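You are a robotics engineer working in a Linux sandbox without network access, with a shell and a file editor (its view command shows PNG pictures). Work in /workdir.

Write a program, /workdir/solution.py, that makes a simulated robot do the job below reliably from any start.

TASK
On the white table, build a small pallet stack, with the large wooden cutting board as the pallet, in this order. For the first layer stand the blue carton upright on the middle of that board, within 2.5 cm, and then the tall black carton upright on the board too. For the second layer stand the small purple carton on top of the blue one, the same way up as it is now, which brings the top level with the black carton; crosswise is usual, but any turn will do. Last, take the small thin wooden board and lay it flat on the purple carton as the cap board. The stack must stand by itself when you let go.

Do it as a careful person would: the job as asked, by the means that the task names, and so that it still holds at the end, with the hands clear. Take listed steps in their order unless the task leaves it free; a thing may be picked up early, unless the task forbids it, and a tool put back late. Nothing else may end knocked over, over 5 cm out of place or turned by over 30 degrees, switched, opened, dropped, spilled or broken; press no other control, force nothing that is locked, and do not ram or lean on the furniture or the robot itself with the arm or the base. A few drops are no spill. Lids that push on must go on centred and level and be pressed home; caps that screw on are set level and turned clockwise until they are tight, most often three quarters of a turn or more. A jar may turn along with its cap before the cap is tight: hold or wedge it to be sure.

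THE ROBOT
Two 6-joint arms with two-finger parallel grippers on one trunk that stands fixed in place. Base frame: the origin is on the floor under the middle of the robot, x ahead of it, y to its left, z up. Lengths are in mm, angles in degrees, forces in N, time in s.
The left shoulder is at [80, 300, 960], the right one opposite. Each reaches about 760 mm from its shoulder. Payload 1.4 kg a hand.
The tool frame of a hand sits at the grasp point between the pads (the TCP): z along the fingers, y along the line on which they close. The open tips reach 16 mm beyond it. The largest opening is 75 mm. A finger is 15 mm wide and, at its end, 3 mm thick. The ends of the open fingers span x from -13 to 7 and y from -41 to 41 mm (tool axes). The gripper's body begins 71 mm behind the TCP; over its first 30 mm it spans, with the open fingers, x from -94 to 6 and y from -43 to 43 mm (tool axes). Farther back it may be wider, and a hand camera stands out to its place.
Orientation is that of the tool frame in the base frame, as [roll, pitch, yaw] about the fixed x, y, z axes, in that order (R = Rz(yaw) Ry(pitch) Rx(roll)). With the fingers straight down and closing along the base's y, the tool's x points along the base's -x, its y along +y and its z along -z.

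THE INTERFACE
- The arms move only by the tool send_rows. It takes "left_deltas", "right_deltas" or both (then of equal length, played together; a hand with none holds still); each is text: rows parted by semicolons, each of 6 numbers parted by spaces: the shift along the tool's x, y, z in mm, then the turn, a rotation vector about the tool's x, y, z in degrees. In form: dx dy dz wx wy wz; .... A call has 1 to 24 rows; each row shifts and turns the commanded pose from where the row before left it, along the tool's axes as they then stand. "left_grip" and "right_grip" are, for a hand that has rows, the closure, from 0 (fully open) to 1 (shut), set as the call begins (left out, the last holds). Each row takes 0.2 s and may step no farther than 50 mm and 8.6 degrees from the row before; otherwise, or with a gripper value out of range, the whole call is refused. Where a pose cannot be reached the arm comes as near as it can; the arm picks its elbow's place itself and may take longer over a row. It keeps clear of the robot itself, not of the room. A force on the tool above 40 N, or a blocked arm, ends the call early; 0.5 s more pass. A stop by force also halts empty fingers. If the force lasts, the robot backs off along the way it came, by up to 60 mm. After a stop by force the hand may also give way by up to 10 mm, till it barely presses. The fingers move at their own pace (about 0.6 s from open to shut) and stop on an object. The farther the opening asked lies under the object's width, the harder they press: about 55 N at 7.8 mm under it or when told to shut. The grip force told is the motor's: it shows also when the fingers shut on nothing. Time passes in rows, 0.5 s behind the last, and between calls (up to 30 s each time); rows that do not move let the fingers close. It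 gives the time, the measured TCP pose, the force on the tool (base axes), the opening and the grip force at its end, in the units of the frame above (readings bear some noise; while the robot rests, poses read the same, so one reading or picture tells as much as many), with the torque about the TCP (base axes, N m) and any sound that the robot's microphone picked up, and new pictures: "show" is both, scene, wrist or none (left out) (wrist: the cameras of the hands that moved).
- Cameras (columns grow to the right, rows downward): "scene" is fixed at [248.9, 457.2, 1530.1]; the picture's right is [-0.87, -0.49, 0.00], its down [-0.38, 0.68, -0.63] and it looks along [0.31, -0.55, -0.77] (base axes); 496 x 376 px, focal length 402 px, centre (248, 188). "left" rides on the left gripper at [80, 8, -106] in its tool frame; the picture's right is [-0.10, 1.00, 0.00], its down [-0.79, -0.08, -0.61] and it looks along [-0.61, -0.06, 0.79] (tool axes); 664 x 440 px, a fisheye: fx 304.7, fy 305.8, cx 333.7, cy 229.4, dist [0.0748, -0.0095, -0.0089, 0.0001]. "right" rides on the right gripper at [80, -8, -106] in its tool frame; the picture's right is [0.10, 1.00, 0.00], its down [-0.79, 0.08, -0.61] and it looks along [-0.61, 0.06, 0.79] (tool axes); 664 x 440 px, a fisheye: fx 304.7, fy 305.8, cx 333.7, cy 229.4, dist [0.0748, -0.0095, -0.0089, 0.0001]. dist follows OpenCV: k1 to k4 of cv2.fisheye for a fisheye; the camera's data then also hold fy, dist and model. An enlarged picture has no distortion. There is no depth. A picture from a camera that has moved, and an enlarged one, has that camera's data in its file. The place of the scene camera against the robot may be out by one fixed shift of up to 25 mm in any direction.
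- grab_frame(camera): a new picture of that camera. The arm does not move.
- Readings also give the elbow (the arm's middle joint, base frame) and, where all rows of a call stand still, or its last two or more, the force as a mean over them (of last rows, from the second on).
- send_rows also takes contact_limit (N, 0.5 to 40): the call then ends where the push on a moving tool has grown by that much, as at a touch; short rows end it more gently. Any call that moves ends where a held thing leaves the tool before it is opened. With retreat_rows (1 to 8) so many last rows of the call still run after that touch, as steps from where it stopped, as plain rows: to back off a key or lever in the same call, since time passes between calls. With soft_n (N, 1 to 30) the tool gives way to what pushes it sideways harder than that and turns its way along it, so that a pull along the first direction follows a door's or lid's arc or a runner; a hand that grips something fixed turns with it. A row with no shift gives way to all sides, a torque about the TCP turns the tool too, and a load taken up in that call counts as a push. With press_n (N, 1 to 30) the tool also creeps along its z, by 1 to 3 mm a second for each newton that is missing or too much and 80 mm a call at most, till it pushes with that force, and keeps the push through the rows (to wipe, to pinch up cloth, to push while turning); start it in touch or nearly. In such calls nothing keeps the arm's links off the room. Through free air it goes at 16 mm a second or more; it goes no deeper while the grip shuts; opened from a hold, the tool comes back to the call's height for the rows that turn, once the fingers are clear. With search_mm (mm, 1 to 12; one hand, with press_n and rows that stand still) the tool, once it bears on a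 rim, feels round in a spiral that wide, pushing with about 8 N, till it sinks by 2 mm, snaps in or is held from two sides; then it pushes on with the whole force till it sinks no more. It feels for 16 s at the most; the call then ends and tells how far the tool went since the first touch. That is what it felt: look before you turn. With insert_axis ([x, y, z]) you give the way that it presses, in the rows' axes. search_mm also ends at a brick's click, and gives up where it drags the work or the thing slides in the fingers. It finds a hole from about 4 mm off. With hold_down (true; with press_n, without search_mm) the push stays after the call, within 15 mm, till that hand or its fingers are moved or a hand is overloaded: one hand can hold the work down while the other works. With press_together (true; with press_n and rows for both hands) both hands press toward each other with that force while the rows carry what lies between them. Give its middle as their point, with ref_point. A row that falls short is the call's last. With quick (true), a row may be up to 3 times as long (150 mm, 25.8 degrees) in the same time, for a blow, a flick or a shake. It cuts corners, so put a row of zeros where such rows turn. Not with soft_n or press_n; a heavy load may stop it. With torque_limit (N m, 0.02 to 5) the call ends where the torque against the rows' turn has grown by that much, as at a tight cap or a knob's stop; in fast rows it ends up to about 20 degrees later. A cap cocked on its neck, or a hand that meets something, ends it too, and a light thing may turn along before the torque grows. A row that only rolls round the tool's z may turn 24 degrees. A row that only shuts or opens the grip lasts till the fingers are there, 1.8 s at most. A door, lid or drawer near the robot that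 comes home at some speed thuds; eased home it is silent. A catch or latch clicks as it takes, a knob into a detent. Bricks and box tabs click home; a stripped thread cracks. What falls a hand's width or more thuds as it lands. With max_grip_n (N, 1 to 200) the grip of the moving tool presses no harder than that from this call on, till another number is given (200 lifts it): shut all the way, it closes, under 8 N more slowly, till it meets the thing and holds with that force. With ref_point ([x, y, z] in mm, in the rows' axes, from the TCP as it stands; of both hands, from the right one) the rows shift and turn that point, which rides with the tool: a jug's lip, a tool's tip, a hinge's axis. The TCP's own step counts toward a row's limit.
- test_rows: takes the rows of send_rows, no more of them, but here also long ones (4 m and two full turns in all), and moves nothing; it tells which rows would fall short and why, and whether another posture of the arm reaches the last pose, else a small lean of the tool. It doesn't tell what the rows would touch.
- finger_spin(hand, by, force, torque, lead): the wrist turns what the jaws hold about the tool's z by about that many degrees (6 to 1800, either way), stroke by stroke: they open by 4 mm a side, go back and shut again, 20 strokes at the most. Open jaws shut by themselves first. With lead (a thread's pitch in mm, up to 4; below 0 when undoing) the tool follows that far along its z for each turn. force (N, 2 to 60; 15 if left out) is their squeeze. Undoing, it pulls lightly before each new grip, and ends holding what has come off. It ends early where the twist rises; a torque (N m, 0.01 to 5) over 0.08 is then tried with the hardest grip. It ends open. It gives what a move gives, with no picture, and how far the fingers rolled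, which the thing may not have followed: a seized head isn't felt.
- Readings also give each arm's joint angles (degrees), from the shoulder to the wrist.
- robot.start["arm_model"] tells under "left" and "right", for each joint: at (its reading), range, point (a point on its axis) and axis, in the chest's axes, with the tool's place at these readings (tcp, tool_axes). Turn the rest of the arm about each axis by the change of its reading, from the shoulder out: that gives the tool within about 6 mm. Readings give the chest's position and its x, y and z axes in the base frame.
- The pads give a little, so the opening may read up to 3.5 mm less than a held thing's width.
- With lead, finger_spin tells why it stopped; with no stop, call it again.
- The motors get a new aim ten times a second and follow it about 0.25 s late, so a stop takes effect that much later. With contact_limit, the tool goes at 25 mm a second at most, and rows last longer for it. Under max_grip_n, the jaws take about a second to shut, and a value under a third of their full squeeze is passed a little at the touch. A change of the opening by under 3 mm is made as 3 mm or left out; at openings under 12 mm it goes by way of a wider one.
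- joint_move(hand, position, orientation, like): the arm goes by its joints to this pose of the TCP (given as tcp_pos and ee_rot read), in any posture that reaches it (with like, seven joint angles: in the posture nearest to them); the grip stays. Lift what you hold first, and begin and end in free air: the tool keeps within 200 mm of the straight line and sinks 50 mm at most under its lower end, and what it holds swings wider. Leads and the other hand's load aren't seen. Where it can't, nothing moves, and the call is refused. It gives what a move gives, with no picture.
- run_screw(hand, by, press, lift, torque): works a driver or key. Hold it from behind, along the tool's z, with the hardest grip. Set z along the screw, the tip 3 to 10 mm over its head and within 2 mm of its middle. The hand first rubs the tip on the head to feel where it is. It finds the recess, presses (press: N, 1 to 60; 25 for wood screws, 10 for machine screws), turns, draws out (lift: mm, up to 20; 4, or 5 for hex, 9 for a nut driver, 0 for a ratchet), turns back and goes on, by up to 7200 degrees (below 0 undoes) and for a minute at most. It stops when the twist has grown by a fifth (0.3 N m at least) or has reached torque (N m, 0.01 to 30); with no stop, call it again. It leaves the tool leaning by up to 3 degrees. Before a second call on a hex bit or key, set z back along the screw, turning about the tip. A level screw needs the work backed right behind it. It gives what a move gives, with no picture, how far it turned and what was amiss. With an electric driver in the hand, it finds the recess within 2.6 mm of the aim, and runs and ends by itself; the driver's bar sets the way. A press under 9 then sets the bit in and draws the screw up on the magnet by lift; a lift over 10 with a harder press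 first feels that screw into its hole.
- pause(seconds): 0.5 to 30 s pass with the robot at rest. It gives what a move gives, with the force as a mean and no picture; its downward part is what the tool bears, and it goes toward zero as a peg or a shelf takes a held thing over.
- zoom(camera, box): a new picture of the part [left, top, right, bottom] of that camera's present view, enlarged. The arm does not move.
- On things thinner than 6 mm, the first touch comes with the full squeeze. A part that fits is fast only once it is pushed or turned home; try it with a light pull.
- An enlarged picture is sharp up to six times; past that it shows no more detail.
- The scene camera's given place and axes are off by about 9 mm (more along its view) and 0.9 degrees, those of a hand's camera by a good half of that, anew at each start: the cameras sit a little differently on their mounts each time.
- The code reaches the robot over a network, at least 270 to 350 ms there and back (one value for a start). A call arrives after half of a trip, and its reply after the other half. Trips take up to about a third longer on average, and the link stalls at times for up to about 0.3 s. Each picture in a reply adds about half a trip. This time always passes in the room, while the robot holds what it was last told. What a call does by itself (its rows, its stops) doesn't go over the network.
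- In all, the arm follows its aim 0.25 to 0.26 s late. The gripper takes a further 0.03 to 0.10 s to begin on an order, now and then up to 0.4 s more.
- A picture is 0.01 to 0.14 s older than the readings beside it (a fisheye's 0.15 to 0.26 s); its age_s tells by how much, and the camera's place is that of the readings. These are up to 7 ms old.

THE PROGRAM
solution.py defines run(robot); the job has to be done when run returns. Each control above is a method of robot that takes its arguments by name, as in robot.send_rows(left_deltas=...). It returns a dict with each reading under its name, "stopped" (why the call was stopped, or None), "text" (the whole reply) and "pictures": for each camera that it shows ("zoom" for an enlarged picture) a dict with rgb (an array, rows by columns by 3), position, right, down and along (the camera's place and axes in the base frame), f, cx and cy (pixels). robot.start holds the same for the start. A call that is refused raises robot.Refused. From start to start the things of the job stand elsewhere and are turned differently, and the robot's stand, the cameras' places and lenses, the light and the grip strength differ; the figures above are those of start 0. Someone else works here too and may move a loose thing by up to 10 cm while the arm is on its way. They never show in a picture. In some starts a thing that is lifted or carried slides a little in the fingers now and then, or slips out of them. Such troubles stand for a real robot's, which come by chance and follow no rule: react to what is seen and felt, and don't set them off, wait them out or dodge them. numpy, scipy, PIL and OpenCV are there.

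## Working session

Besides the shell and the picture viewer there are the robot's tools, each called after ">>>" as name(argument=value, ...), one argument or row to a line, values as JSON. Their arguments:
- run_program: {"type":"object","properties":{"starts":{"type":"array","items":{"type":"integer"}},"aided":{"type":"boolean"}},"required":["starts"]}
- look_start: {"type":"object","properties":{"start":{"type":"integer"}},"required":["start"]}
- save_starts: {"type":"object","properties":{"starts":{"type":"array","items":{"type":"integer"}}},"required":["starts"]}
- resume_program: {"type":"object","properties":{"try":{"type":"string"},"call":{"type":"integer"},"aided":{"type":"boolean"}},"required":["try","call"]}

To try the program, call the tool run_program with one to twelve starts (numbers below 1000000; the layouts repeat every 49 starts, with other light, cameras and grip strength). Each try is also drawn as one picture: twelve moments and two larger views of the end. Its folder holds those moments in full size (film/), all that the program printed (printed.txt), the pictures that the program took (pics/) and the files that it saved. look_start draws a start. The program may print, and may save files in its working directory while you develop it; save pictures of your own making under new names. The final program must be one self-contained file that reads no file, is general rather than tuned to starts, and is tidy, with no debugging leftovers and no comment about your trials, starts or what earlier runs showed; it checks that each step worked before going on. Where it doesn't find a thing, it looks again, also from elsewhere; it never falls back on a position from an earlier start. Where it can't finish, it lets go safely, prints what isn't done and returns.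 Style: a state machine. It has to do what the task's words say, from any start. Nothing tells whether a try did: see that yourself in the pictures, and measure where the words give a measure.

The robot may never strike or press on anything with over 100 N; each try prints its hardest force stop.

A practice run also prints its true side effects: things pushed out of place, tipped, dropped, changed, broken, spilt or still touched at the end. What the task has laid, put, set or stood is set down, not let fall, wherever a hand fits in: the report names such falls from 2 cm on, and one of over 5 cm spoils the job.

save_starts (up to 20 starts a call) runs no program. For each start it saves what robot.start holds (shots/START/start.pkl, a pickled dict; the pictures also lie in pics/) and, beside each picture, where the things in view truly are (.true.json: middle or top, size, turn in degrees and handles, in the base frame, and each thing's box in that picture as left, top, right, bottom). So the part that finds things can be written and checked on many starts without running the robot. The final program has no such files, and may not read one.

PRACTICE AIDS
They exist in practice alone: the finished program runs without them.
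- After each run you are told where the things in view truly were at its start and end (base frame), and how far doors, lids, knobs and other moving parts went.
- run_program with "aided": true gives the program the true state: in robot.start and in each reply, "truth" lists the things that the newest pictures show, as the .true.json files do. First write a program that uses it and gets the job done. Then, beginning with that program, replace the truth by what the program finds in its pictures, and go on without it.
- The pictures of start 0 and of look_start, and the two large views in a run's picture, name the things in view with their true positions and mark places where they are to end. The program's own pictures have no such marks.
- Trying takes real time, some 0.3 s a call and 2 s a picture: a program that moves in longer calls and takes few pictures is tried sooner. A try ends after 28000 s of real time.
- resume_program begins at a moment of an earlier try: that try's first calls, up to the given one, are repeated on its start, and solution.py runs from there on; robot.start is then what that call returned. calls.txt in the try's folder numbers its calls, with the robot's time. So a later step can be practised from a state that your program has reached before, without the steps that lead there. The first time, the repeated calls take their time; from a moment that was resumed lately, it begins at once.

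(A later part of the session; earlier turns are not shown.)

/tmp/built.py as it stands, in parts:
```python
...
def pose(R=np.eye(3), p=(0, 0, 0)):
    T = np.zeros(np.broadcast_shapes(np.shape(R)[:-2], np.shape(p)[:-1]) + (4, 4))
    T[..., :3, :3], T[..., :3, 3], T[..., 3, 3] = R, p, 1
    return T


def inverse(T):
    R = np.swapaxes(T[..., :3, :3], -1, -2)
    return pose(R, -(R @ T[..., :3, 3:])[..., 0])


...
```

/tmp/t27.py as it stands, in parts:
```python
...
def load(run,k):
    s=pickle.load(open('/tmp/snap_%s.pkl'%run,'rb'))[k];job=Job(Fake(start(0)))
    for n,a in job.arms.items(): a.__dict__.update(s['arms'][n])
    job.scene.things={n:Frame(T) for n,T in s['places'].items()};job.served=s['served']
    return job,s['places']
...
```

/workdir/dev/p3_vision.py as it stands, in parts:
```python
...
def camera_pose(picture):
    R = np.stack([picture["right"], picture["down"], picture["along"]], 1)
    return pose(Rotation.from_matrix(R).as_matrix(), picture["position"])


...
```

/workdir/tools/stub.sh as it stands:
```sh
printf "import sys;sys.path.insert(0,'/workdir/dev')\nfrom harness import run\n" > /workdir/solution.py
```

>>> run_program(
  starts=[1007,1008,1009,1010,1011,1012,1013,1014,1015,1016,1017,1019],
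)

```text
start 1007: the program ran to its end; ended at 872 s after 413 calls; force stops 0; side effects: none; picture: runs/021_start1007/film.png
truly, at the start (base frame, mm): descaler box middle [581.0, 238.0, 825.0], turned 0.0 degrees; fruit board top [517.0, -42.0, 774.0], turned -103.0 degrees; clip box middle [479.0, 206.0, 862.0], turned -124.0 degrees; cream charger box middle [559.0, -312.0, 795.0], turned -10.0 degrees; sandwich board middle [670.0, -320.0, 885.0], turned 0.0 degrees; caddy tin middle [670.0, -320.0, 820.0], turned 0.0 degrees; wooden board middle [517.0, -42.0, 767.0], turned -103.0 degrees
truly, at the end (base frame, mm): descaler box middle [516.0, -44.0, 839.0], turned -15.0 degrees; fruit board top [517.0, -42.0, 774.0], turned -103.0 degrees; clip box middle [490.0, 67.0, 876.0], turned 165.0 degrees; cream charger box middle [515.0, -42.0, 938.0], turned -13.0 degrees; sandwich board middle [516.0, -39.0, 978.0], turned 7.0 degrees; bean-to-cup steam wand middle [358.0, -840.0, 1106.0], turned to -0.0 degrees (shut 0.0, open 50.0)
truly, parts that move: bean-to-cup steam wand turns from 0 (shut) to 50 (open) degrees: -0 at the start, -0 to -0 on the way, -0 at the end
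The stack is built.

start 1008: the program ran to its end; ended at 691 s after 344 calls; force stops 0; side effects: none; picture: runs/021_start1008/film.png
truly, at the start (base frame, mm): descaler box middle [671.0, 87.0, 825.0], turned 0.0 degrees; fruit board top [592.0, -91.0, 774.0], turned 175.0 degrees; clip box middle [462.0, 215.0, 862.0], turned 118.0 degrees; cream charger box middle [452.0, -368.0, 795.0], turned 12.0 degrees; sandwich board middle [620.0, -320.0, 885.0], turned 0.0 degrees; caddy tin middle [620.0, -320.0, 820.0], turned 0.0 degrees; wooden board middle [592.0, -91.0, 767.0], turned 175.0 degrees
truly, at the end (base frame, mm): descaler box middle [594.0, -93.0, 839.0], turned -5.0 degrees; fruit board top [592.0, -91.0, 774.0], turned 175.0 degrees; clip box middle [497.0, -27.0, 876.0], turned 86.0 degrees; cream charger box middle [592.0, -92.0, 938.0], turned 56.0 degrees; sandwich board middle [592.0, -88.0, 978.0], turned 86.0 degrees; bean-to-cup steam wand middle [308.0, -840.0, 1106.0], turned to -0.0 degrees (shut 0.0, open 50.0); caddy tin middle [620.0, -320.0, 820.0], turned 0.0 degrees
truly, parts that move: bean-to-cup steam wand turns from 0 (shut) to 50 (open) degrees: -0 at the start, -0 to -0 on the way, -0 at the end
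The stack is built.

start 1009: the program ran to its end; ended at 699 s after 358 calls; force stops 0; side effects: none; picture: runs/021_start1009/film.png
truly, at the start (base frame, mm): descaler box middle [732.0, 116.0, 825.0], turned 0.0 degrees; fruit board top [479.0, -32.0, 774.0], turned 92.0 degrees; clip box middle [427.0, 206.0, 862.0], turned -163.0 degrees; cream charger box middle [484.0, -345.0, 795.0], turned -166.0 degrees; sandwich board middle [620.0, -320.0, 885.0], turned 0.0 degrees; caddy tin middle [620.0, -320.0, 820.0], turned 0.0 degrees; wooden board middle [479.0, -32.0, 767.0], turned 92.0 degrees
truly, at the end (base frame, mm): descaler box middle [475.0, -33.0, 839.0], turned 1.0 degrees; fruit board top [479.0, -32.0, 774.0], turned 92.0 degrees; clip box middle [421.0, 67.0, 876.0], turned -179.0 degrees; cream charger box middle [474.0, -32.0, 938.0], turned -133.0 degrees; sandwich board middle [474.0, -28.0, 978.0], turned 27.0 degrees; caddy tin middle [620.0, -320.0, 820.0], turned 0.0 degrees
truly, parts that move: bean-to-cup steam wand turns from 0 (shut) to 50 (open) degrees: -0 at the start, -0 to -0 on the way, -0 at the end
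The stack is built.

start 1010: the program ran to its end; ended at 681 s after 342 calls; force stops 0; side effects: none; picture: runs/021_start1010/film.png
truly, at the start (base frame, mm): descaler box middle [692.0, 178.0, 825.0], turned 0.0 degrees; fruit board top [660.0, -42.0, 774.0], turned -8.0 degrees; clip box middle [438.0, 195.0, 862.0], turned -166.0 degrees; cream charger box middle [411.0, -234.0, 795.0], turned 65.0 degrees; sandwich board middle [620.0, -270.0, 885.0], turned 0.0 degrees; caddy tin middle [620.0, -270.0, 820.0], turned 0.0 degrees; wooden board middle [660.0, -42.0, 767.0], turned -8.0 degrees
truly, at the end (base frame, mm): descaler box middle [660.0, -42.0, 839.0], turned -23.0 degrees; fruit board top [660.0, -42.0, 774.0], turned -8.0 degrees; clip box middle [571.0, 21.0, 876.0], turned -97.0 degrees; cream charger box middle [659.0, -38.0, 938.0], turned 38.0 degrees; sandwich board middle [661.0, -37.0, 978.0], turned 68.0 degrees; caddy tin middle [620.0, -270.0, 820.0], turned 0.0 degrees
truly, parts that move: bean-to-cup steam wand turns from 0 (shut) to 50 (open) degrees: -0 at the start, -0 to -0 on the way, -0 at the end
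The stack is built.

start 1011: the program ran to its end; ended at 915 s after 467 calls; force stops 0; side effects: none; picture: runs/021_start1011/film.png
truly, at the start (base frame, mm): descaler box middle [698.0, 110.0, 825.0], turned 0.0 degrees; fruit board top [482.0, -61.0, 774.0], turned -168.0 degrees; clip box middle [580.0, 146.0, 862.0], turned 37.0 degrees; cream charger box middle [483.0, -274.0, 795.0], turned 136.0 degrees; sandwich board middle [620.0, -320.0, 885.0], turned 0.0 degrees; caddy tin middle [620.0, -320.0, 820.0], turned 0.0 degrees; wooden board middle [482.0, -61.0, 767.0], turned -168.0 degrees; menu wedge middle [700.0, 460.0, 665.0], turned -90.0 degrees
truly, at the end (base frame, mm): descaler box middle [480.0, -64.0, 839.0], turned 11.0 degrees; fruit board top [482.0, -61.0, 774.0], turned -168.0 degrees; clip box middle [568.0, 10.0, 876.0], turned -78.0 degrees; cream charger box middle [481.0, -63.0, 938.0], turned -169.0 degrees; sandwich board middle [479.0, -60.0, 978.0], turned 111.0 degrees; bean-to-cup steam wand middle [308.0, -840.0, 1106.0], turned to -0.0 degrees (shut 0.0, open 50.0); caddy tin middle [620.0, -320.0, 820.0], turned 0.0 degrees
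truly, parts that move: bean-to-cup steam wand turns from 0 (shut) to 50 (open) degrees: -0 at the start, -0 to -0 on the way, -0 at the end
The stack is built.

start 1012: the program ran to its end; ended at 1037 s after 572 calls; force stops 0; side effects: none; picture: runs/021_start1012/film.png
truly, at the start (base frame, mm): descaler box middle [546.0, 190.0, 825.0], turned 0.0 degrees; fruit board top [594.0, -85.0, 774.0], turned 166.0 degrees; clip box middle [352.0, 177.0, 862.0], turned 23.0 degrees; cream charger box middle [367.0, -372.0, 795.0], turned 63.0 degrees; sandwich board middle [570.0, -320.0, 885.0], turned 0.0 degrees; caddy tin middle [570.0, -320.0, 820.0], turned 0.0 degrees; wooden board middle [594.0, -85.0, 767.0], turned 166.0 degrees; menu wedge middle [650.0, 460.0, 665.0], turned -90.0 degrees
truly, at the end (base frame, mm): descaler box middle [594.0, -85.0, 839.0], turned -14.0 degrees; fruit board top [594.0, -85.0, 774.0], turned 166.0 degrees; clip box middle [512.0, -13.0, 876.0], turned 76.0 degrees; cream charger box middle [593.0, -85.0, 938.0], turned 62.0 degrees; sandwich board middle [594.0, -82.0, 978.0], turned 61.0 degrees; caddy tin middle [570.0, -320.0, 820.0], turned 0.0 degrees; bean-to-cup steam wand middle [258.0, -840.0, 1106.0], turned to -0.0 degrees (shut 0.0, open 50.0)
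truly, parts that move: bean-to-cup steam wand turns from 0 (shut) to 50 (open) degrees: -0 at the start, -0 to -0 on the way, -0 at the end
The stack is built.

start 1013: the program ran to its end; ended at 735 s after 368 calls; force stops 0; side effects: none; picture: runs/021_start1013/film.png
truly, at the start (base frame, mm): descaler box middle [707.0, 60.0, 825.0], turned 0.0 degrees; fruit board top [484.0, -35.0, 774.0], turned -16.0 degrees; clip box middle [522.0, 170.0, 862.0], turned -154.0 degrees; cream charger box middle [442.0, -334.0, 795.0], turned 142.0 degrees; sandwich board middle [620.0, -320.0, 885.0], turned 0.0 degrees; caddy tin middle [620.0, -320.0, 820.0], turned 0.0 degrees; wooden board middle [484.0, -35.0, 767.0], turned -16.0 degrees; menu wedge middle [700.0, 460.0, 665.0], turned -90.0 degrees
truly, at the end (base frame, mm): descaler box middle [483.0, -37.0, 839.0], turned -17.0 degrees; fruit board top [484.0, -35.0, 774.0], turned -16.0 degrees; clip box middle [403.0, 40.0, 876.0], turned -105.0 degrees; cream charger box middle [481.0, -39.0, 938.0], turned -106.0 degrees; sandwich board middle [483.0, -42.0, 978.0], turned 52.0 degrees; bean-to-cup steam wand middle [308.0, -840.0, 1106.0], turned to -0.0 degrees (shut 0.0, open 50.0); caddy tin middle [620.0, -320.0, 820.0], turned 0.0 degrees
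truly, parts that move: bean-to-cup steam wand turns from 0 (shut) to 50 (open) degrees: -0 at the start, -0 to -0 on the way, -0 at the end
The stack is built.

start 1014: the program ran to its end; ended at 963 s after 485 calls; force stops 0; side effects: none; picture: runs/021_start1014/film.png
truly, at the start (base frame, mm): descaler box middle [664.0, 169.0, 825.0], turned 0.0 degrees; fruit board top [463.0, -17.0, 774.0], turned -2.0 degrees; clip box middle [354.0, 231.0, 862.0], turned -147.0 degrees; cream charger box middle [417.0, -251.0, 795.0], turned -112.0 degrees; sandwich board middle [570.0, -270.0, 885.0], turned 0.0 degrees; caddy tin middle [570.0, -270.0, 820.0], turned 0.0 degrees; wooden board middle [463.0, -17.0, 767.0], turned -2.0 degrees; menu wedge middle [650.0, 510.0, 665.0], turned -90.0 degrees
truly, at the end (base frame, mm): descaler box middle [460.0, -16.0, 839.0], turned -2.0 degrees; fruit board top [463.0, -17.0, 774.0], turned -2.0 degrees; clip box middle [362.0, 49.0, 876.0], turned 89.0 degrees; cream charger box middle [461.0, -21.0, 939.0], turned -77.0 degrees; sandwich board middle [465.0, -22.0, 979.0], turned 51.0 degrees; bean-to-cup steam wand middle [258.0, -790.0, 1106.0], turned to -0.0 degrees (shut 0.0, open 50.0); caddy tin middle [570.0, -270.0, 820.0], turned 0.0 degrees
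truly, parts that move: bean-to-cup steam wand turns from 0 (shut) to 50 (open) degrees: -0 at the start, -0 to -0 on the way, -0 at the end
The stack is built.

start 1015: the program ran to its end; ended at 863 s after 457 calls; force stops 0; side effects: none; picture: runs/021_start1015/film.png
truly, at the start (base frame, mm): descaler box middle [627.0, 143.0, 825.0], turned 0.0 degrees; fruit board top [624.0, -131.0, 774.0], turned 13.0 degrees; clip box middle [513.0, 115.0, 862.0], turned 21.0 degrees; cream charger box middle [473.0, -324.0, 795.0], turned -33.0 degrees; sandwich board middle [620.0, -370.0, 885.0], turned 0.0 degrees; caddy tin middle [620.0, -370.0, 820.0], turned 0.0 degrees; wooden board middle [624.0, -131.0, 767.0], turned 13.0 degrees; menu wedge middle [700.0, 410.0, 665.0], turned -90.0 degrees
truly, at the end (base frame, mm): descaler box middle [629.0, -133.0, 839.0], turned -32.0 degrees; fruit board top [624.0, -131.0, 774.0], turned 13.0 degrees; clip box middle [521.0, -98.0, 876.0], turned -78.0 degrees; cream charger box middle [629.0, -131.0, 938.0], turned 61.0 degrees; sandwich board middle [630.0, -131.0, 978.0], turned 90.0 degrees; caddy tin middle [620.0, -370.0, 820.0], turned 0.0 degrees
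truly, parts that move: bean-to-cup steam wand turns from 0 (shut) to 50 (open) degrees: -0 at the start, -0 to -0 on the way, -0 at the end
The stack is built.

start 1016: the program ran to its end; ended at 657 s after 361 calls; force stops 0; side effects: none; picture: runs/021_start1016/film.png
truly, at the start (base frame, mm): descaler box middle [603.0, 120.0, 825.0], turned 0.0 degrees; fruit board top [579.0, -68.0, 774.0], turned -8.0 degrees; clip box middle [404.0, 174.0, 862.0], turned 144.0 degrees; cream charger box middle [357.0, -227.0, 795.0], turned 174.0 degrees; sandwich board middle [570.0, -370.0, 885.0], turned 0.0 degrees; caddy tin middle [570.0, -370.0, 820.0], turned 0.0 degrees; wooden board middle [579.0, -68.0, 767.0], turned -8.0 degrees; menu wedge middle [650.0, 410.0, 665.0], turned -90.0 degrees; spare hopper middle [680.0, 570.0, 690.0], turned 0.0 degrees
truly, at the end (base frame, mm): descaler box middle [578.0, -71.0, 839.0], turned -8.0 degrees; fruit board top [579.0, -68.0, 774.0], turned -8.0 degrees; clip box middle [493.0, 1.0, 876.0], turned 82.0 degrees; cream charger box middle [577.0, -69.0, 938.0], turned -127.0 degrees; sandwich board middle [578.0, -72.0, 978.0], turned 52.0 degrees; caddy tin middle [570.0, -370.0, 820.0], turned 0.0 degrees; bean-to-cup steam wand middle [258.0, -890.0, 1106.0], turned to -0.0 degrees (shut 0.0, open 50.0)
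truly, parts that move: bean-to-cup steam wand turns from 0 (shut) to 50 (open) degrees: -0 at the start, -0 to -0 on the way, -0 at the end
The stack is built.

start 1017: the program ran to its end; ended at 711 s after 352 calls; force stops 0; side effects: none; picture: runs/021_start1017/film.png
truly, at the start (base frame, mm): descaler box middle [735.0, 74.0, 825.0], turned 0.0 degrees; fruit board top [557.0, -111.0, 774.0], turned -21.0 degrees; clip box middle [508.0, 110.0, 862.0], turned -77.0 degrees; cream charger box middle [492.0, -302.0, 795.0], turned 172.0 degrees; sandwich board middle [670.0, -370.0, 885.0], turned 0.0 degrees; wooden board middle [557.0, -111.0, 767.0], turned -21.0 degrees; caddy tin middle [670.0, -370.0, 820.0], turned 0.0 degrees
truly, at the end (base frame, mm): descaler box middle [558.0, -112.0, 839.0], turned -20.0 degrees; fruit board top [557.0, -111.0, 774.0], turned -20.0 degrees; clip box middle [492.0, -27.0, 876.0], turned -20.0 degrees; cream charger box middle [555.0, -111.0, 938.0], turned -138.0 degrees; sandwich board middle [558.0, -113.0, 978.0], turned 22.0 degrees; bean-to-cup steam wand middle [358.0, -890.0, 1106.0], turned to -0.0 degrees (shut 0.0, open 50.0); caddy tin middle [670.0, -370.0, 820.0], turned 0.0 degrees
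truly, parts that move: bean-to-cup steam wand turns from 0 (shut) to 50 (open) degrees: -0 at the start, -0 to -0 on the way, -0 at the end
The stack is built.

start 1019: the program ran to its end; ended at 2093 s after 1067 calls; force stops 0; side effects: none; picture: runs/021_start1019/film.png
truly, at the start (base frame, mm): descaler box middle [674.0, 247.0, 825.0], turned 0.0 degrees; fruit board top [430.0, -39.0, 774.0], turned -11.0 degrees; clip box middle [411.0, 142.0, 862.0], turned 78.0 degrees; cream charger box middle [360.0, -219.0, 795.0], turned 149.0 degrees; sandwich board middle [570.0, -270.0, 885.0], turned 0.0 degrees; caddy tin middle [570.0, -270.0, 820.0], turned 0.0 degrees; wooden board middle [430.0, -39.0, 767.0], turned -11.0 degrees; menu wedge middle [650.0, 510.0, 665.0], turned -90.0 degrees
truly, at the end (base frame, mm): descaler box middle [428.0, -40.0, 839.0], turned -11.0 degrees; fruit board top [430.0, -39.0, 774.0], turned -11.0 degrees; clip box middle [345.0, 29.0, 876.0], turned 79.0 degrees; cream charger box middle [425.0, -41.0, 938.0], turned -159.0 degrees; sandwich board middle [434.0, -48.0, 978.0], turned 41.0 degrees; bean-to-cup steam wand middle [258.0, -790.0, 1106.0], turned to -0.0 degrees (shut 0.0, open 50.0); caddy tin middle [570.0, -270.0, 820.0], turned 0.0 degrees
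truly, parts that move: bean-to-cup steam wand turns from 0 (shut) to 50 (open) degrees: -0 at the start, -0 to -0 on the way, -0 at the end
The stack is built.
```

View /workdir/runs/021_start1019/film.png

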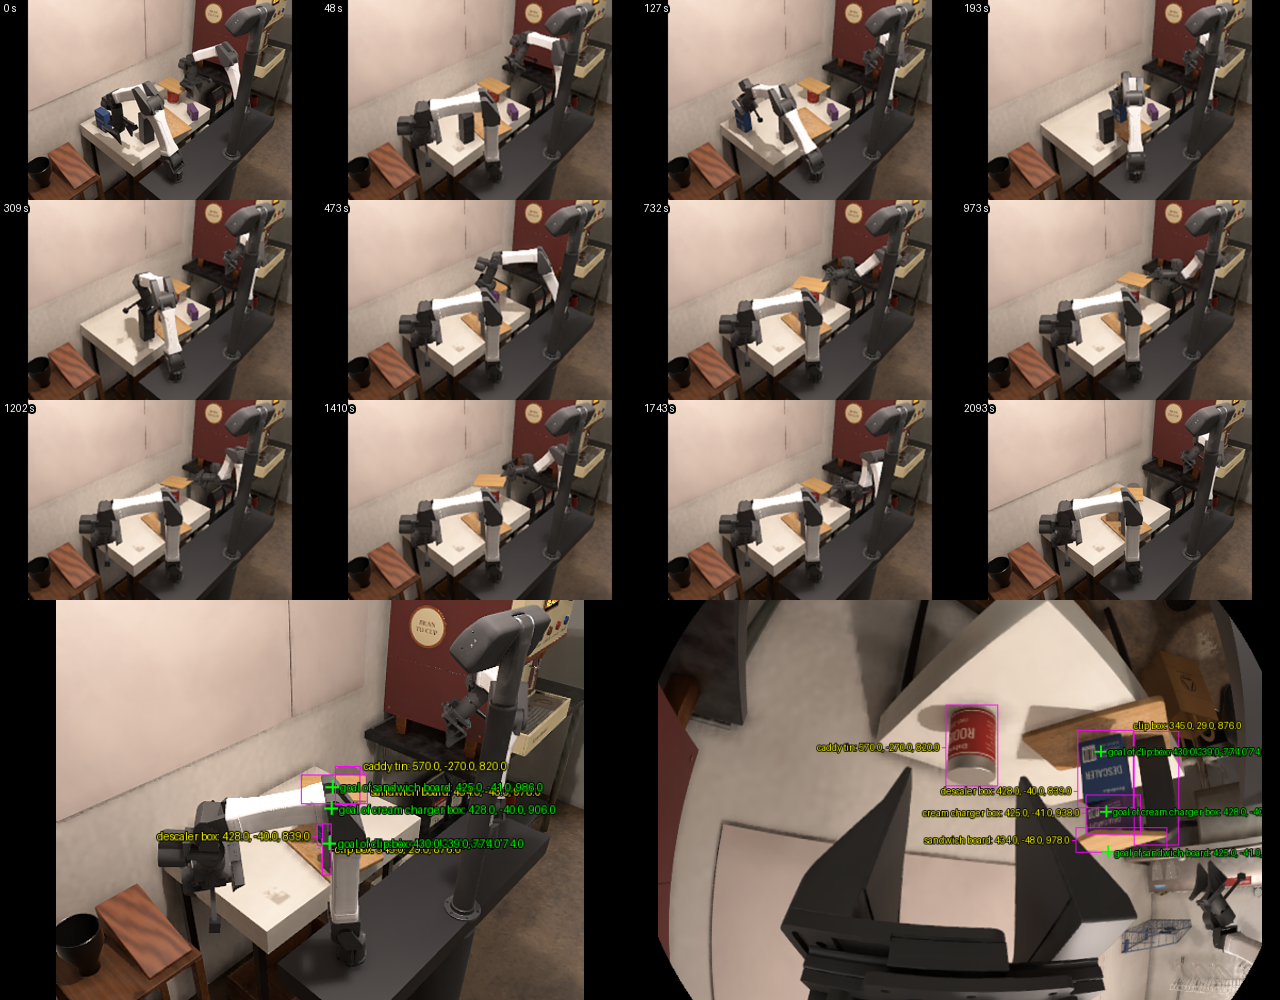

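```bash
cd /workdir; grep -n 'grip' runs/021_start1019/calls.txt | cut -c1-200 | head -60; sh tools/stub.sh
```

```text
(no output)
```

>>> run_program(
  starts=[1019,1012],
  aided=true,
)

```text
start 1019: the program ran to its end; ended at 689 s after 348 calls; force stops 0; side effects: none; picture: runs/022_start1019/film.png
truly, at the start (base frame, mm): descaler box middle [674.0, 247.0, 825.0], turned 0.0 degrees; fruit board top [430.0, -39.0, 774.0], turned -11.0 degrees; clip box middle [411.0, 142.0, 862.0], turned 78.0 degrees; cream charger box middle [360.0, -219.0, 795.0], turned 149.0 degrees; sandwich board middle [570.0, -270.0, 885.0], turned 0.0 degrees; caddy tin middle [570.0, -270.0, 820.0], turned 0.0 degrees; wooden board middle [430.0, -39.0, 767.0], turned -11.0 degrees; menu wedge middle [650.0, 510.0, 665.0], turned -90.0 degrees
truly, at the end (base frame, mm): descaler box middle [428.0, -38.0, 839.0], turned -11.0 degrees; fruit board top [430.0, -39.0, 774.0], turned -11.0 degrees; clip box middle [343.0, 32.0, 876.0], turned 80.0 degrees; cream charger box middle [427.0, -38.0, 938.0], turned -145.0 degrees; sandwich board middle [434.0, -42.0, 978.0], turned 43.0 degrees; bean-to-cup steam wand middle [258.0, -790.0, 1106.0], turned to -0.0 degrees (shut 0.0, open 50.0); caddy tin middle [570.0, -270.0, 820.0], turned 0.0 degrees
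truly, parts that move: bean-to-cup steam wand turns from 0 (shut) to 50 (open) degrees: -0 at the start, -0 to -0 on the way, -0 at the end
The stack is built.

start 1012: the program ran to its end; ended at 761 s after 412 calls; force stops 0; side effects: none; picture: runs/022_start1012/film.png
truly, at the start (base frame, mm): descaler box middle [546.0, 190.0, 825.0], turned 0.0 degrees; fruit board top [594.0, -85.0, 774.0], turned 166.0 degrees; clip box middle [352.0, 177.0, 862.0], turned 23.0 degrees; cream charger box middle [367.0, -372.0, 795.0], turned 63.0 degrees; sandwich board middle [570.0, -320.0, 885.0], turned 0.0 degrees; caddy tin middle [570.0, -320.0, 820.0], turned 0.0 degrees; wooden board middle [594.0, -85.0, 767.0], turned 166.0 degrees; menu wedge middle [650.0, 460.0, 665.0], turned -90.0 degrees
truly, at the end (base frame, mm): descaler box middle [597.0, -85.0, 839.0], turned -15.0 degrees; fruit board top [594.0, -85.0, 774.0], turned 166.0 degrees; clip box middle [512.0, -13.0, 876.0], turned 76.0 degrees; cream charger box middle [595.0, -82.0, 939.0], turned 62.0 degrees; sandwich board middle [596.0, -80.0, 979.0], turned 61.0 degrees; caddy tin middle [570.0, -320.0, 820.0], turned 0.0 degrees; bean-to-cup steam wand middle [258.0, -840.0, 1106.0], turned to -0.0 degrees (shut 0.0, open 50.0)
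truly, parts that move: bean-to-cup steam wand turns from 0 (shut) to 50 (open) degrees: -0 at the start, -0 to -0 on the way, -0 at the end
The stack is built.
```

```bash
cd /workdir; ls runs/021_start1019; ls runs/021_start1019/pics | wc -l; ls runs/021_start1019/pics | tail -5; sed -n 255,275p runs/021_start1019/calls.txt | cut -c1-300; grep -E '!!|STOP|stopped|^(fetch|aim|search|set_down|lower|withdraw|recover|report|released)' runs/022_start1019/trace.txt | cut -c1-220
```

```text
calls.txt
film
film.png
pics
printed.txt
solution.py
1714
997_left.png
997_right.json
997_right.png
998_zoom.json
998_zoom.png
255 536.0 s send_rows
256 536.9 s zoom
257 538.8 s send_rows
258 539.9 s send_rows
259 540.8 s zoom
260 542.7 s send_rows
261 543.8 s send_rows
262 544.7 s zoom
263 546.6 s send_rows
264 547.6 s send_rows
265 548.5 s zoom
266 550.5 s send_rows
267 551.6 s send_rows
268 552.5 s zoom
269 554.4 s send_rows
270 555.5 s send_rows
271 556.4 s zoom
272 558.3 s send_rows
273 559.4 s send_rows
274 560.2 s zoom
275 562.2 s send_rows
fetch t=68 cpu=40 blue left cost 2.3 serves None tilt 40 at [ 0.  0. 23.] target [424.9 -40.2 839. ]
aim t=141 cpu=45 
set_down t=203 cpu=71 blue left cost 1.0 serves None tilt 39 at [-4.4  0.6 21.7] target [424.5 -39.9 839. ]
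released t=220 cpu=74 open 72.3 force [-0.3  1.1  2.3] grip 0.0
fetch t=226 cpu=82 black left cost 13.3 serves None tilt 20 at [ 0.   0.  48.5] target [337.1  32.  876.4]
aim t=314 cpu=95 
set_down t=341 cpu=106 black left cost 12.3 serves None tilt 21 at [ 1.6  0.4 47.8] target [337.6  32.5 876.4]
released t=358 cpu=110 open 75.0 force [-1.1  1.3  0.4] grip 0.0
fetch t=364 cpu=116 purple right cost 9.7 serves None tilt 20 at [0. 0. 6.] target [421.7 -38.9 938.9]
aim t=431 cpu=123 
set_down t=469 cpu=136 purple right cost 10.0 serves None tilt 19 at [2.2 0.  4.8] target [421.4 -38.2 939.4]
released t=485 cpu=138 open 57.9 force [-0.3 -0.7 -1. ] grip 0.0
fetch t=490 cpu=144 cap right cost 7.7 serves None tilt 0 at [-73. -44.   0.] target [420.8 -38.8 979.2]
  !! [284] cap moved [ 570. -270.  886.] -> [ 572. -269.  892.] yaw 0->-1 tilt 10
aim t=585 cpu=161 
aim t=596 cpu=165 
aim t=603 cpu=167 
set_down t=625 cpu=174 cap right cost 3.4 serves None tilt 0 at [-74.6 -46.7   0.4] target [422.5 -41.1 979.7]
released t=644 cpu=178 open 52.5 force [-0.1  1.1  2.1] grip 0.1
withdraw t=648 cpu=178 
report t=688 cpu=183 
```

```bash
cd /workdir; cat > tools/track.py <<'E'
"""track.py RUNDIR side [from to]: TCP reading at each picture of an unaided run"""
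import sys,glob,json,os;sys.path.insert(0,'/workdir/dev')
from p3_vision import *
d='/workdir/runs/'+sys.argv[1];side=sys.argv[2]
lo,hi=(int(sys.argv[3]),int(sys.argv[4])) if len(sys.argv)>3 else (0,99999)
t={int(l.split()[0]):l.split()[1] for l in open(d+'/calls.txt') if l[0].isdigit()}
fs=sorted(glob.glob(d+'/pics/*_%s.json'%side),key=lambda f:int(os.path.basename(f).split('_')[0]))
s=1 if side=='left' else -1
M=pose(Rotation.from_matrix(np.array([[-.1*s,1,0],[-.79,-.08*s,-.61],[-.61,-.06*s,.79]]).T).as_matrix(),(80,8*s,-106))
np.set_printoptions(precision=0,suppress=True)
for f in fs:
    n=int(os.path.basename(f).split('_')[0])
    if lo<=n<=hi:
        T=camera_pose(json.load(open(f)))@inverse(M)
        print(n,t.get(n),T[:3,3],'z-axis',(T[:3,2]*100),'y',T[:3,1]*100)
E
python3 tools/track.py 021_start1019 right 250 520; cat runs/021_start1019/pics/997_right.json
```

```text
251 531.0 [ 384. -159.  911.] z-axis [ 35.  -4. -94.] y [20. 98.  3.]
254 534.9 [ 397. -127.  953.] z-axis [ 34.   1. -94.] y [  4. 100.   3.]
257 538.8 [407. -93. 982.] z-axis [ 33.   8. -94.] y [-14.  99.   3.]
260 542.7 [421. -50. 975.] z-axis [ 33.  13. -94.] y [-31.  95.   2.]
264 547.6 [428. -33. 967.] z-axis [ 32.  14. -93.] y [-35.  94.   2.]
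267 551.6 [428. -34. 957.] z-axis [ 32.  14. -94.] y [-36.  93.   2.]
270 555.5 [428. -34. 948.] z-axis [ 33.  14. -93.] y [-36.  93.   2.]
275 562.2 [ 403.  -45. 1027.] z-axis [ 33.  14. -93.] y [-35.  94.   2.]
279 567.2 [ 437.  -41. 1017.] z-axis [ 39.  21. -90.] y [-22.  97.  13.]
282 571.2 [ 471.  -42. 1012.] z-axis [ 46.  27. -85.] y [-10.  96.  25.]
285 575.5 [ 507.  -45. 1003.] z-axis [ 53.  31. -79.] y [ 0. 93. 37.]
289 580.4 [ 538.  -56. 1008.] z-axis [ 60.  36. -71.] y [ 8. 86. 50.]
292 584.4 [ 561.  -68. 1010.] z-axis [ 66.  38. -65.] y [12. 80. 59.]
295 588.8 [ 572.  -76. 1006.] z-axis [ 67.  45. -59.] y [13. 72. 69.]
298 593.3 [ 578.  -86. 1002.] z-axis [ 67.  51. -53.] y [13. 63. 77.]
301 597.4 [ 581.  -98. 1003.] z-axis [ 68.  57. -46.] y [11. 54. 83.]
304 602.6 [ 578. -113. 1001.] z-axis [ 67.  63. -39.] y [10. 45. 89.]
307 607.2 [ 574. -127. 1001.] z-axis [ 67.  67. -33.] y [ 8. 38. 92.]
310 613.2 [ 571. -148. 1002.] z-axis [ 68.  69. -27.] y [ 6. 31. 95.]
314 620.6 [ 564. -170. 1002.] z-axis [ 69.  70. -19.] y [ 2. 25. 97.]
317 626.5 [ 553. -190. 1003.] z-axis [ 69.  72. -12.] y [-2. 19. 98.]
320 632.3 [ 537. -209. 1001.] z-axis [69. 72. -7.] y [-6. 16. 99.]
323 638.6 [ 518. -228. 1003.] z-axis [68. 73. -2.] y [-10.  12.  99.]
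327 645.2 [ 490. -246.  981.] z-axis [67. 74. -2.] y [ -4.   6. 100.]
330 651.1 [ 464. -257.  963.] z-axis [66. 75. -3.] y [  4.   0. 100.]
333 656.6 [ 436. -265.  950.] z-axis [66. 75. -2.] y [10. -5. 99.]
337 667.6 [ 442. -286.  911.] z-axis [ 79.  60. -10.] y [11.  3. 99.]
341 675.2 [ 442. -303.  887.] z-axis [ 86.  49. -16.] y [12. 11. 99.]
346 695.2 [ 499. -317.  889.] z-axis [ 85.  50. -17.] y [13. 11. 99.]
353 704.6 [ 495. -312.  937.] z-axis [ 85.  50. -16.] y [12. 10. 99.]
357 711.6 [ 472. -282.  965.] z-axis [ 81.  57. -14.] y [10. 11. 99.]
360 717.0 [ 449. -251.  995.] z-axis [ 76.  63. -13.] y [ 7. 11. 99.]
363 721.9 [ 427. -219. 1023.] z-axis [ 71.  70. -11.] y [ 5. 11. 99.]
366 733.1 [ 404. -188. 1051.] z-axis [ 65.  75. -10.] y [ 3. 10. 99.]
369 739.9 [ 402. -134. 1047.] z-axis [ 62.  78. -10.] y [ 3. 10. 99.]
372 751.0 [ 391. -123. 1026.] z-axis [50. 87. -7.] y [ -0.   8. 100.]
376 758.4 [ 388. -122. 1015.] z-axis [43. 90. -6.] y [ -1.   7. 100.]
379 769.1 [ 386. -116. 1004.] z-axis [47. 88. -8.] y [  1.   8. 100.]
382 779.7 [ 382. -115.  998.] z-axis [47. 88. -8.] y [  1.   8. 100.]
388 792.3 [ 352. -172.  983.] z-axis [47. 88. -8.] y [  1.   9. 100.]
393 803.3 [ 306. -150.  991.] z-axis [26. 96. -6.] y [12.  3. 99.]
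397 810.8 [ 332. -139.  983.] z-axis [32. 94. -8.] y [ -1.   9. 100.]
402 817.4 [ 382. -114.  983.] z-axis [33. 94. -7.] y [ -1.   8. 100.]
408 826.8 [ 383. -113. 1018.] z-axis [32. 94. -8.] y [ -1.   9. 100.]
412 833.4 [ 380. -149. 1042.] z-axis [49. 87. -7.] y [  0.   8. 100.]
415 838.6 [ 379. -183. 1064.] z-axis [64. 77. -7.] y [  2.   8. 100.]
418 842.9 [ 406. -213. 1026.] z-axis [66. 75. -8.] y [  3.   9. 100.]
421 849.9 [ 433. -243.  988.] z-axis [68. 73. -8.] y [  2.   8. 100.]
424 855.9 [ 457. -271.  952.] z-axis [71. 70. -9.] y [  5.   8. 100.]
428 866.1 [ 481. -300.  920.] z-axis [76. 65. -8.] y [  4.   8. 100.]
432 873.2 [ 479. -301.  909.] z-axis [76. 65. -8.] y [  3.   8. 100.]
435 879.5 [ 478. -300.  901.] z-axis [76. 65. -7.] y [  3.   8. 100.]
441 891.9 [ 421. -294.  890.] z-axis [76. 65. -8.] y [  3.   8. 100.]
444 898.1 [ 399. -262.  900.] z-axis [70. 71. -8.] y [12.  0. 99.]
448 907.5 [ 416. -278.  891.] z-axis [ 83.  54. -15.] y [13.  8. 99.]
453 924.6 [ 422. -284.  888.] z-axis [ 85.  50. -16.] y [12. 11. 99.]
458 932.7 [ 478. -300.  889.] z-axis [ 85.  50. -16.] y [12. 11. 99.]
465 943.9 [ 478. -295.  936.] z-axis [ 84.  51. -16.] y [12. 11. 99.]
468 953.4 [ 460. -270.  964.] z-axis [ 81.  57. -13.] y [ 8. 11. 99.]
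471 959.5 [ 438. -240.  988.] z-axis [ 76.  64. -10.] y [ 5. 10. 99.]
474 965.4 [ 421. -214. 1013.] z-axis [71. 70. -8.] y [  2.   9. 100.]
478 975.0 [ 402. -186. 1037.] z-axis [65. 76. -5.] y [ -0.   7. 100.]
481 983.7 [ 398. -140. 1038.] z-axis [61. 79. -4.] y [ -0.   5. 100.]
484 990.2 [ 394. -119. 1021.] z-axis [51. 86. -1.] y [ -2.   2. 100.]
487 996.5 [ 389. -121. 1004.] z-axis [42. 91.  1.] y [ -3.   1. 100.]
490 1002.9 [ 384. -116.  994.] z-axis [45. 89.  1.] y [ -3.   0. 100.]
493 1008.7 [ 383. -115.  986.] z-axis [45. 89.  1.] y [ -3.   0. 100.]
498 1017.8 [ 410. -165.  984.] z-axis [45. 89.  1.] y [ -4.   2. 100.]
504 1029.6 [ 412. -165.  981.] z-axis [48. 88.  1.] y [ -4.   1. 100.]
509 1037.3 [ 384. -111.  981.] z-axis [49. 87.  1.] y [ -3.   0. 100.]
515 1047.0 [ 385. -112. 1008.] z-axis [48. 87.  2.] y [ -4.  -1. 100.]
518 1051.2 [ 381. -144. 1031.] z-axis [61. 80. -1.] y [ -2.   2. 100.]
{"position": [324.2, -65.3, 1019.7], "right": [-0.9949, 0.0915, -0.0426], "down": [0.009, 0.5006, 0.8656], "along": [0.1005, 0.8608, -0.4988], "f": 304.7, "cx": 333.7, "cy": 229.4, "fy": 305.8, "dist": [0.0748, -0.0095, -0.0089, 0.0001], "model": "fisheye", "age_s": 0.207}
```

```bash
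cd /workdir; python3 - <<'E'
import cv2,numpy as np
d='runs/021_start1019/pics/'
fs=['379_right','382_right','388_right','388_left','402_right','389_zoom']
import os
ims=[]
for f in fs:
    im=cv2.imread(d+f+'.png')
    im=cv2.resize(im,(664,440));cv2.putText(im,f,(5,20),0,0.7,(0,255,0),2);ims.append(im)
cv2.imwrite('view/a.png',np.vstack([np.hstack(ims[i:i+2]) for i in (0,2,4)]))
E
```

```text
(no output)
```

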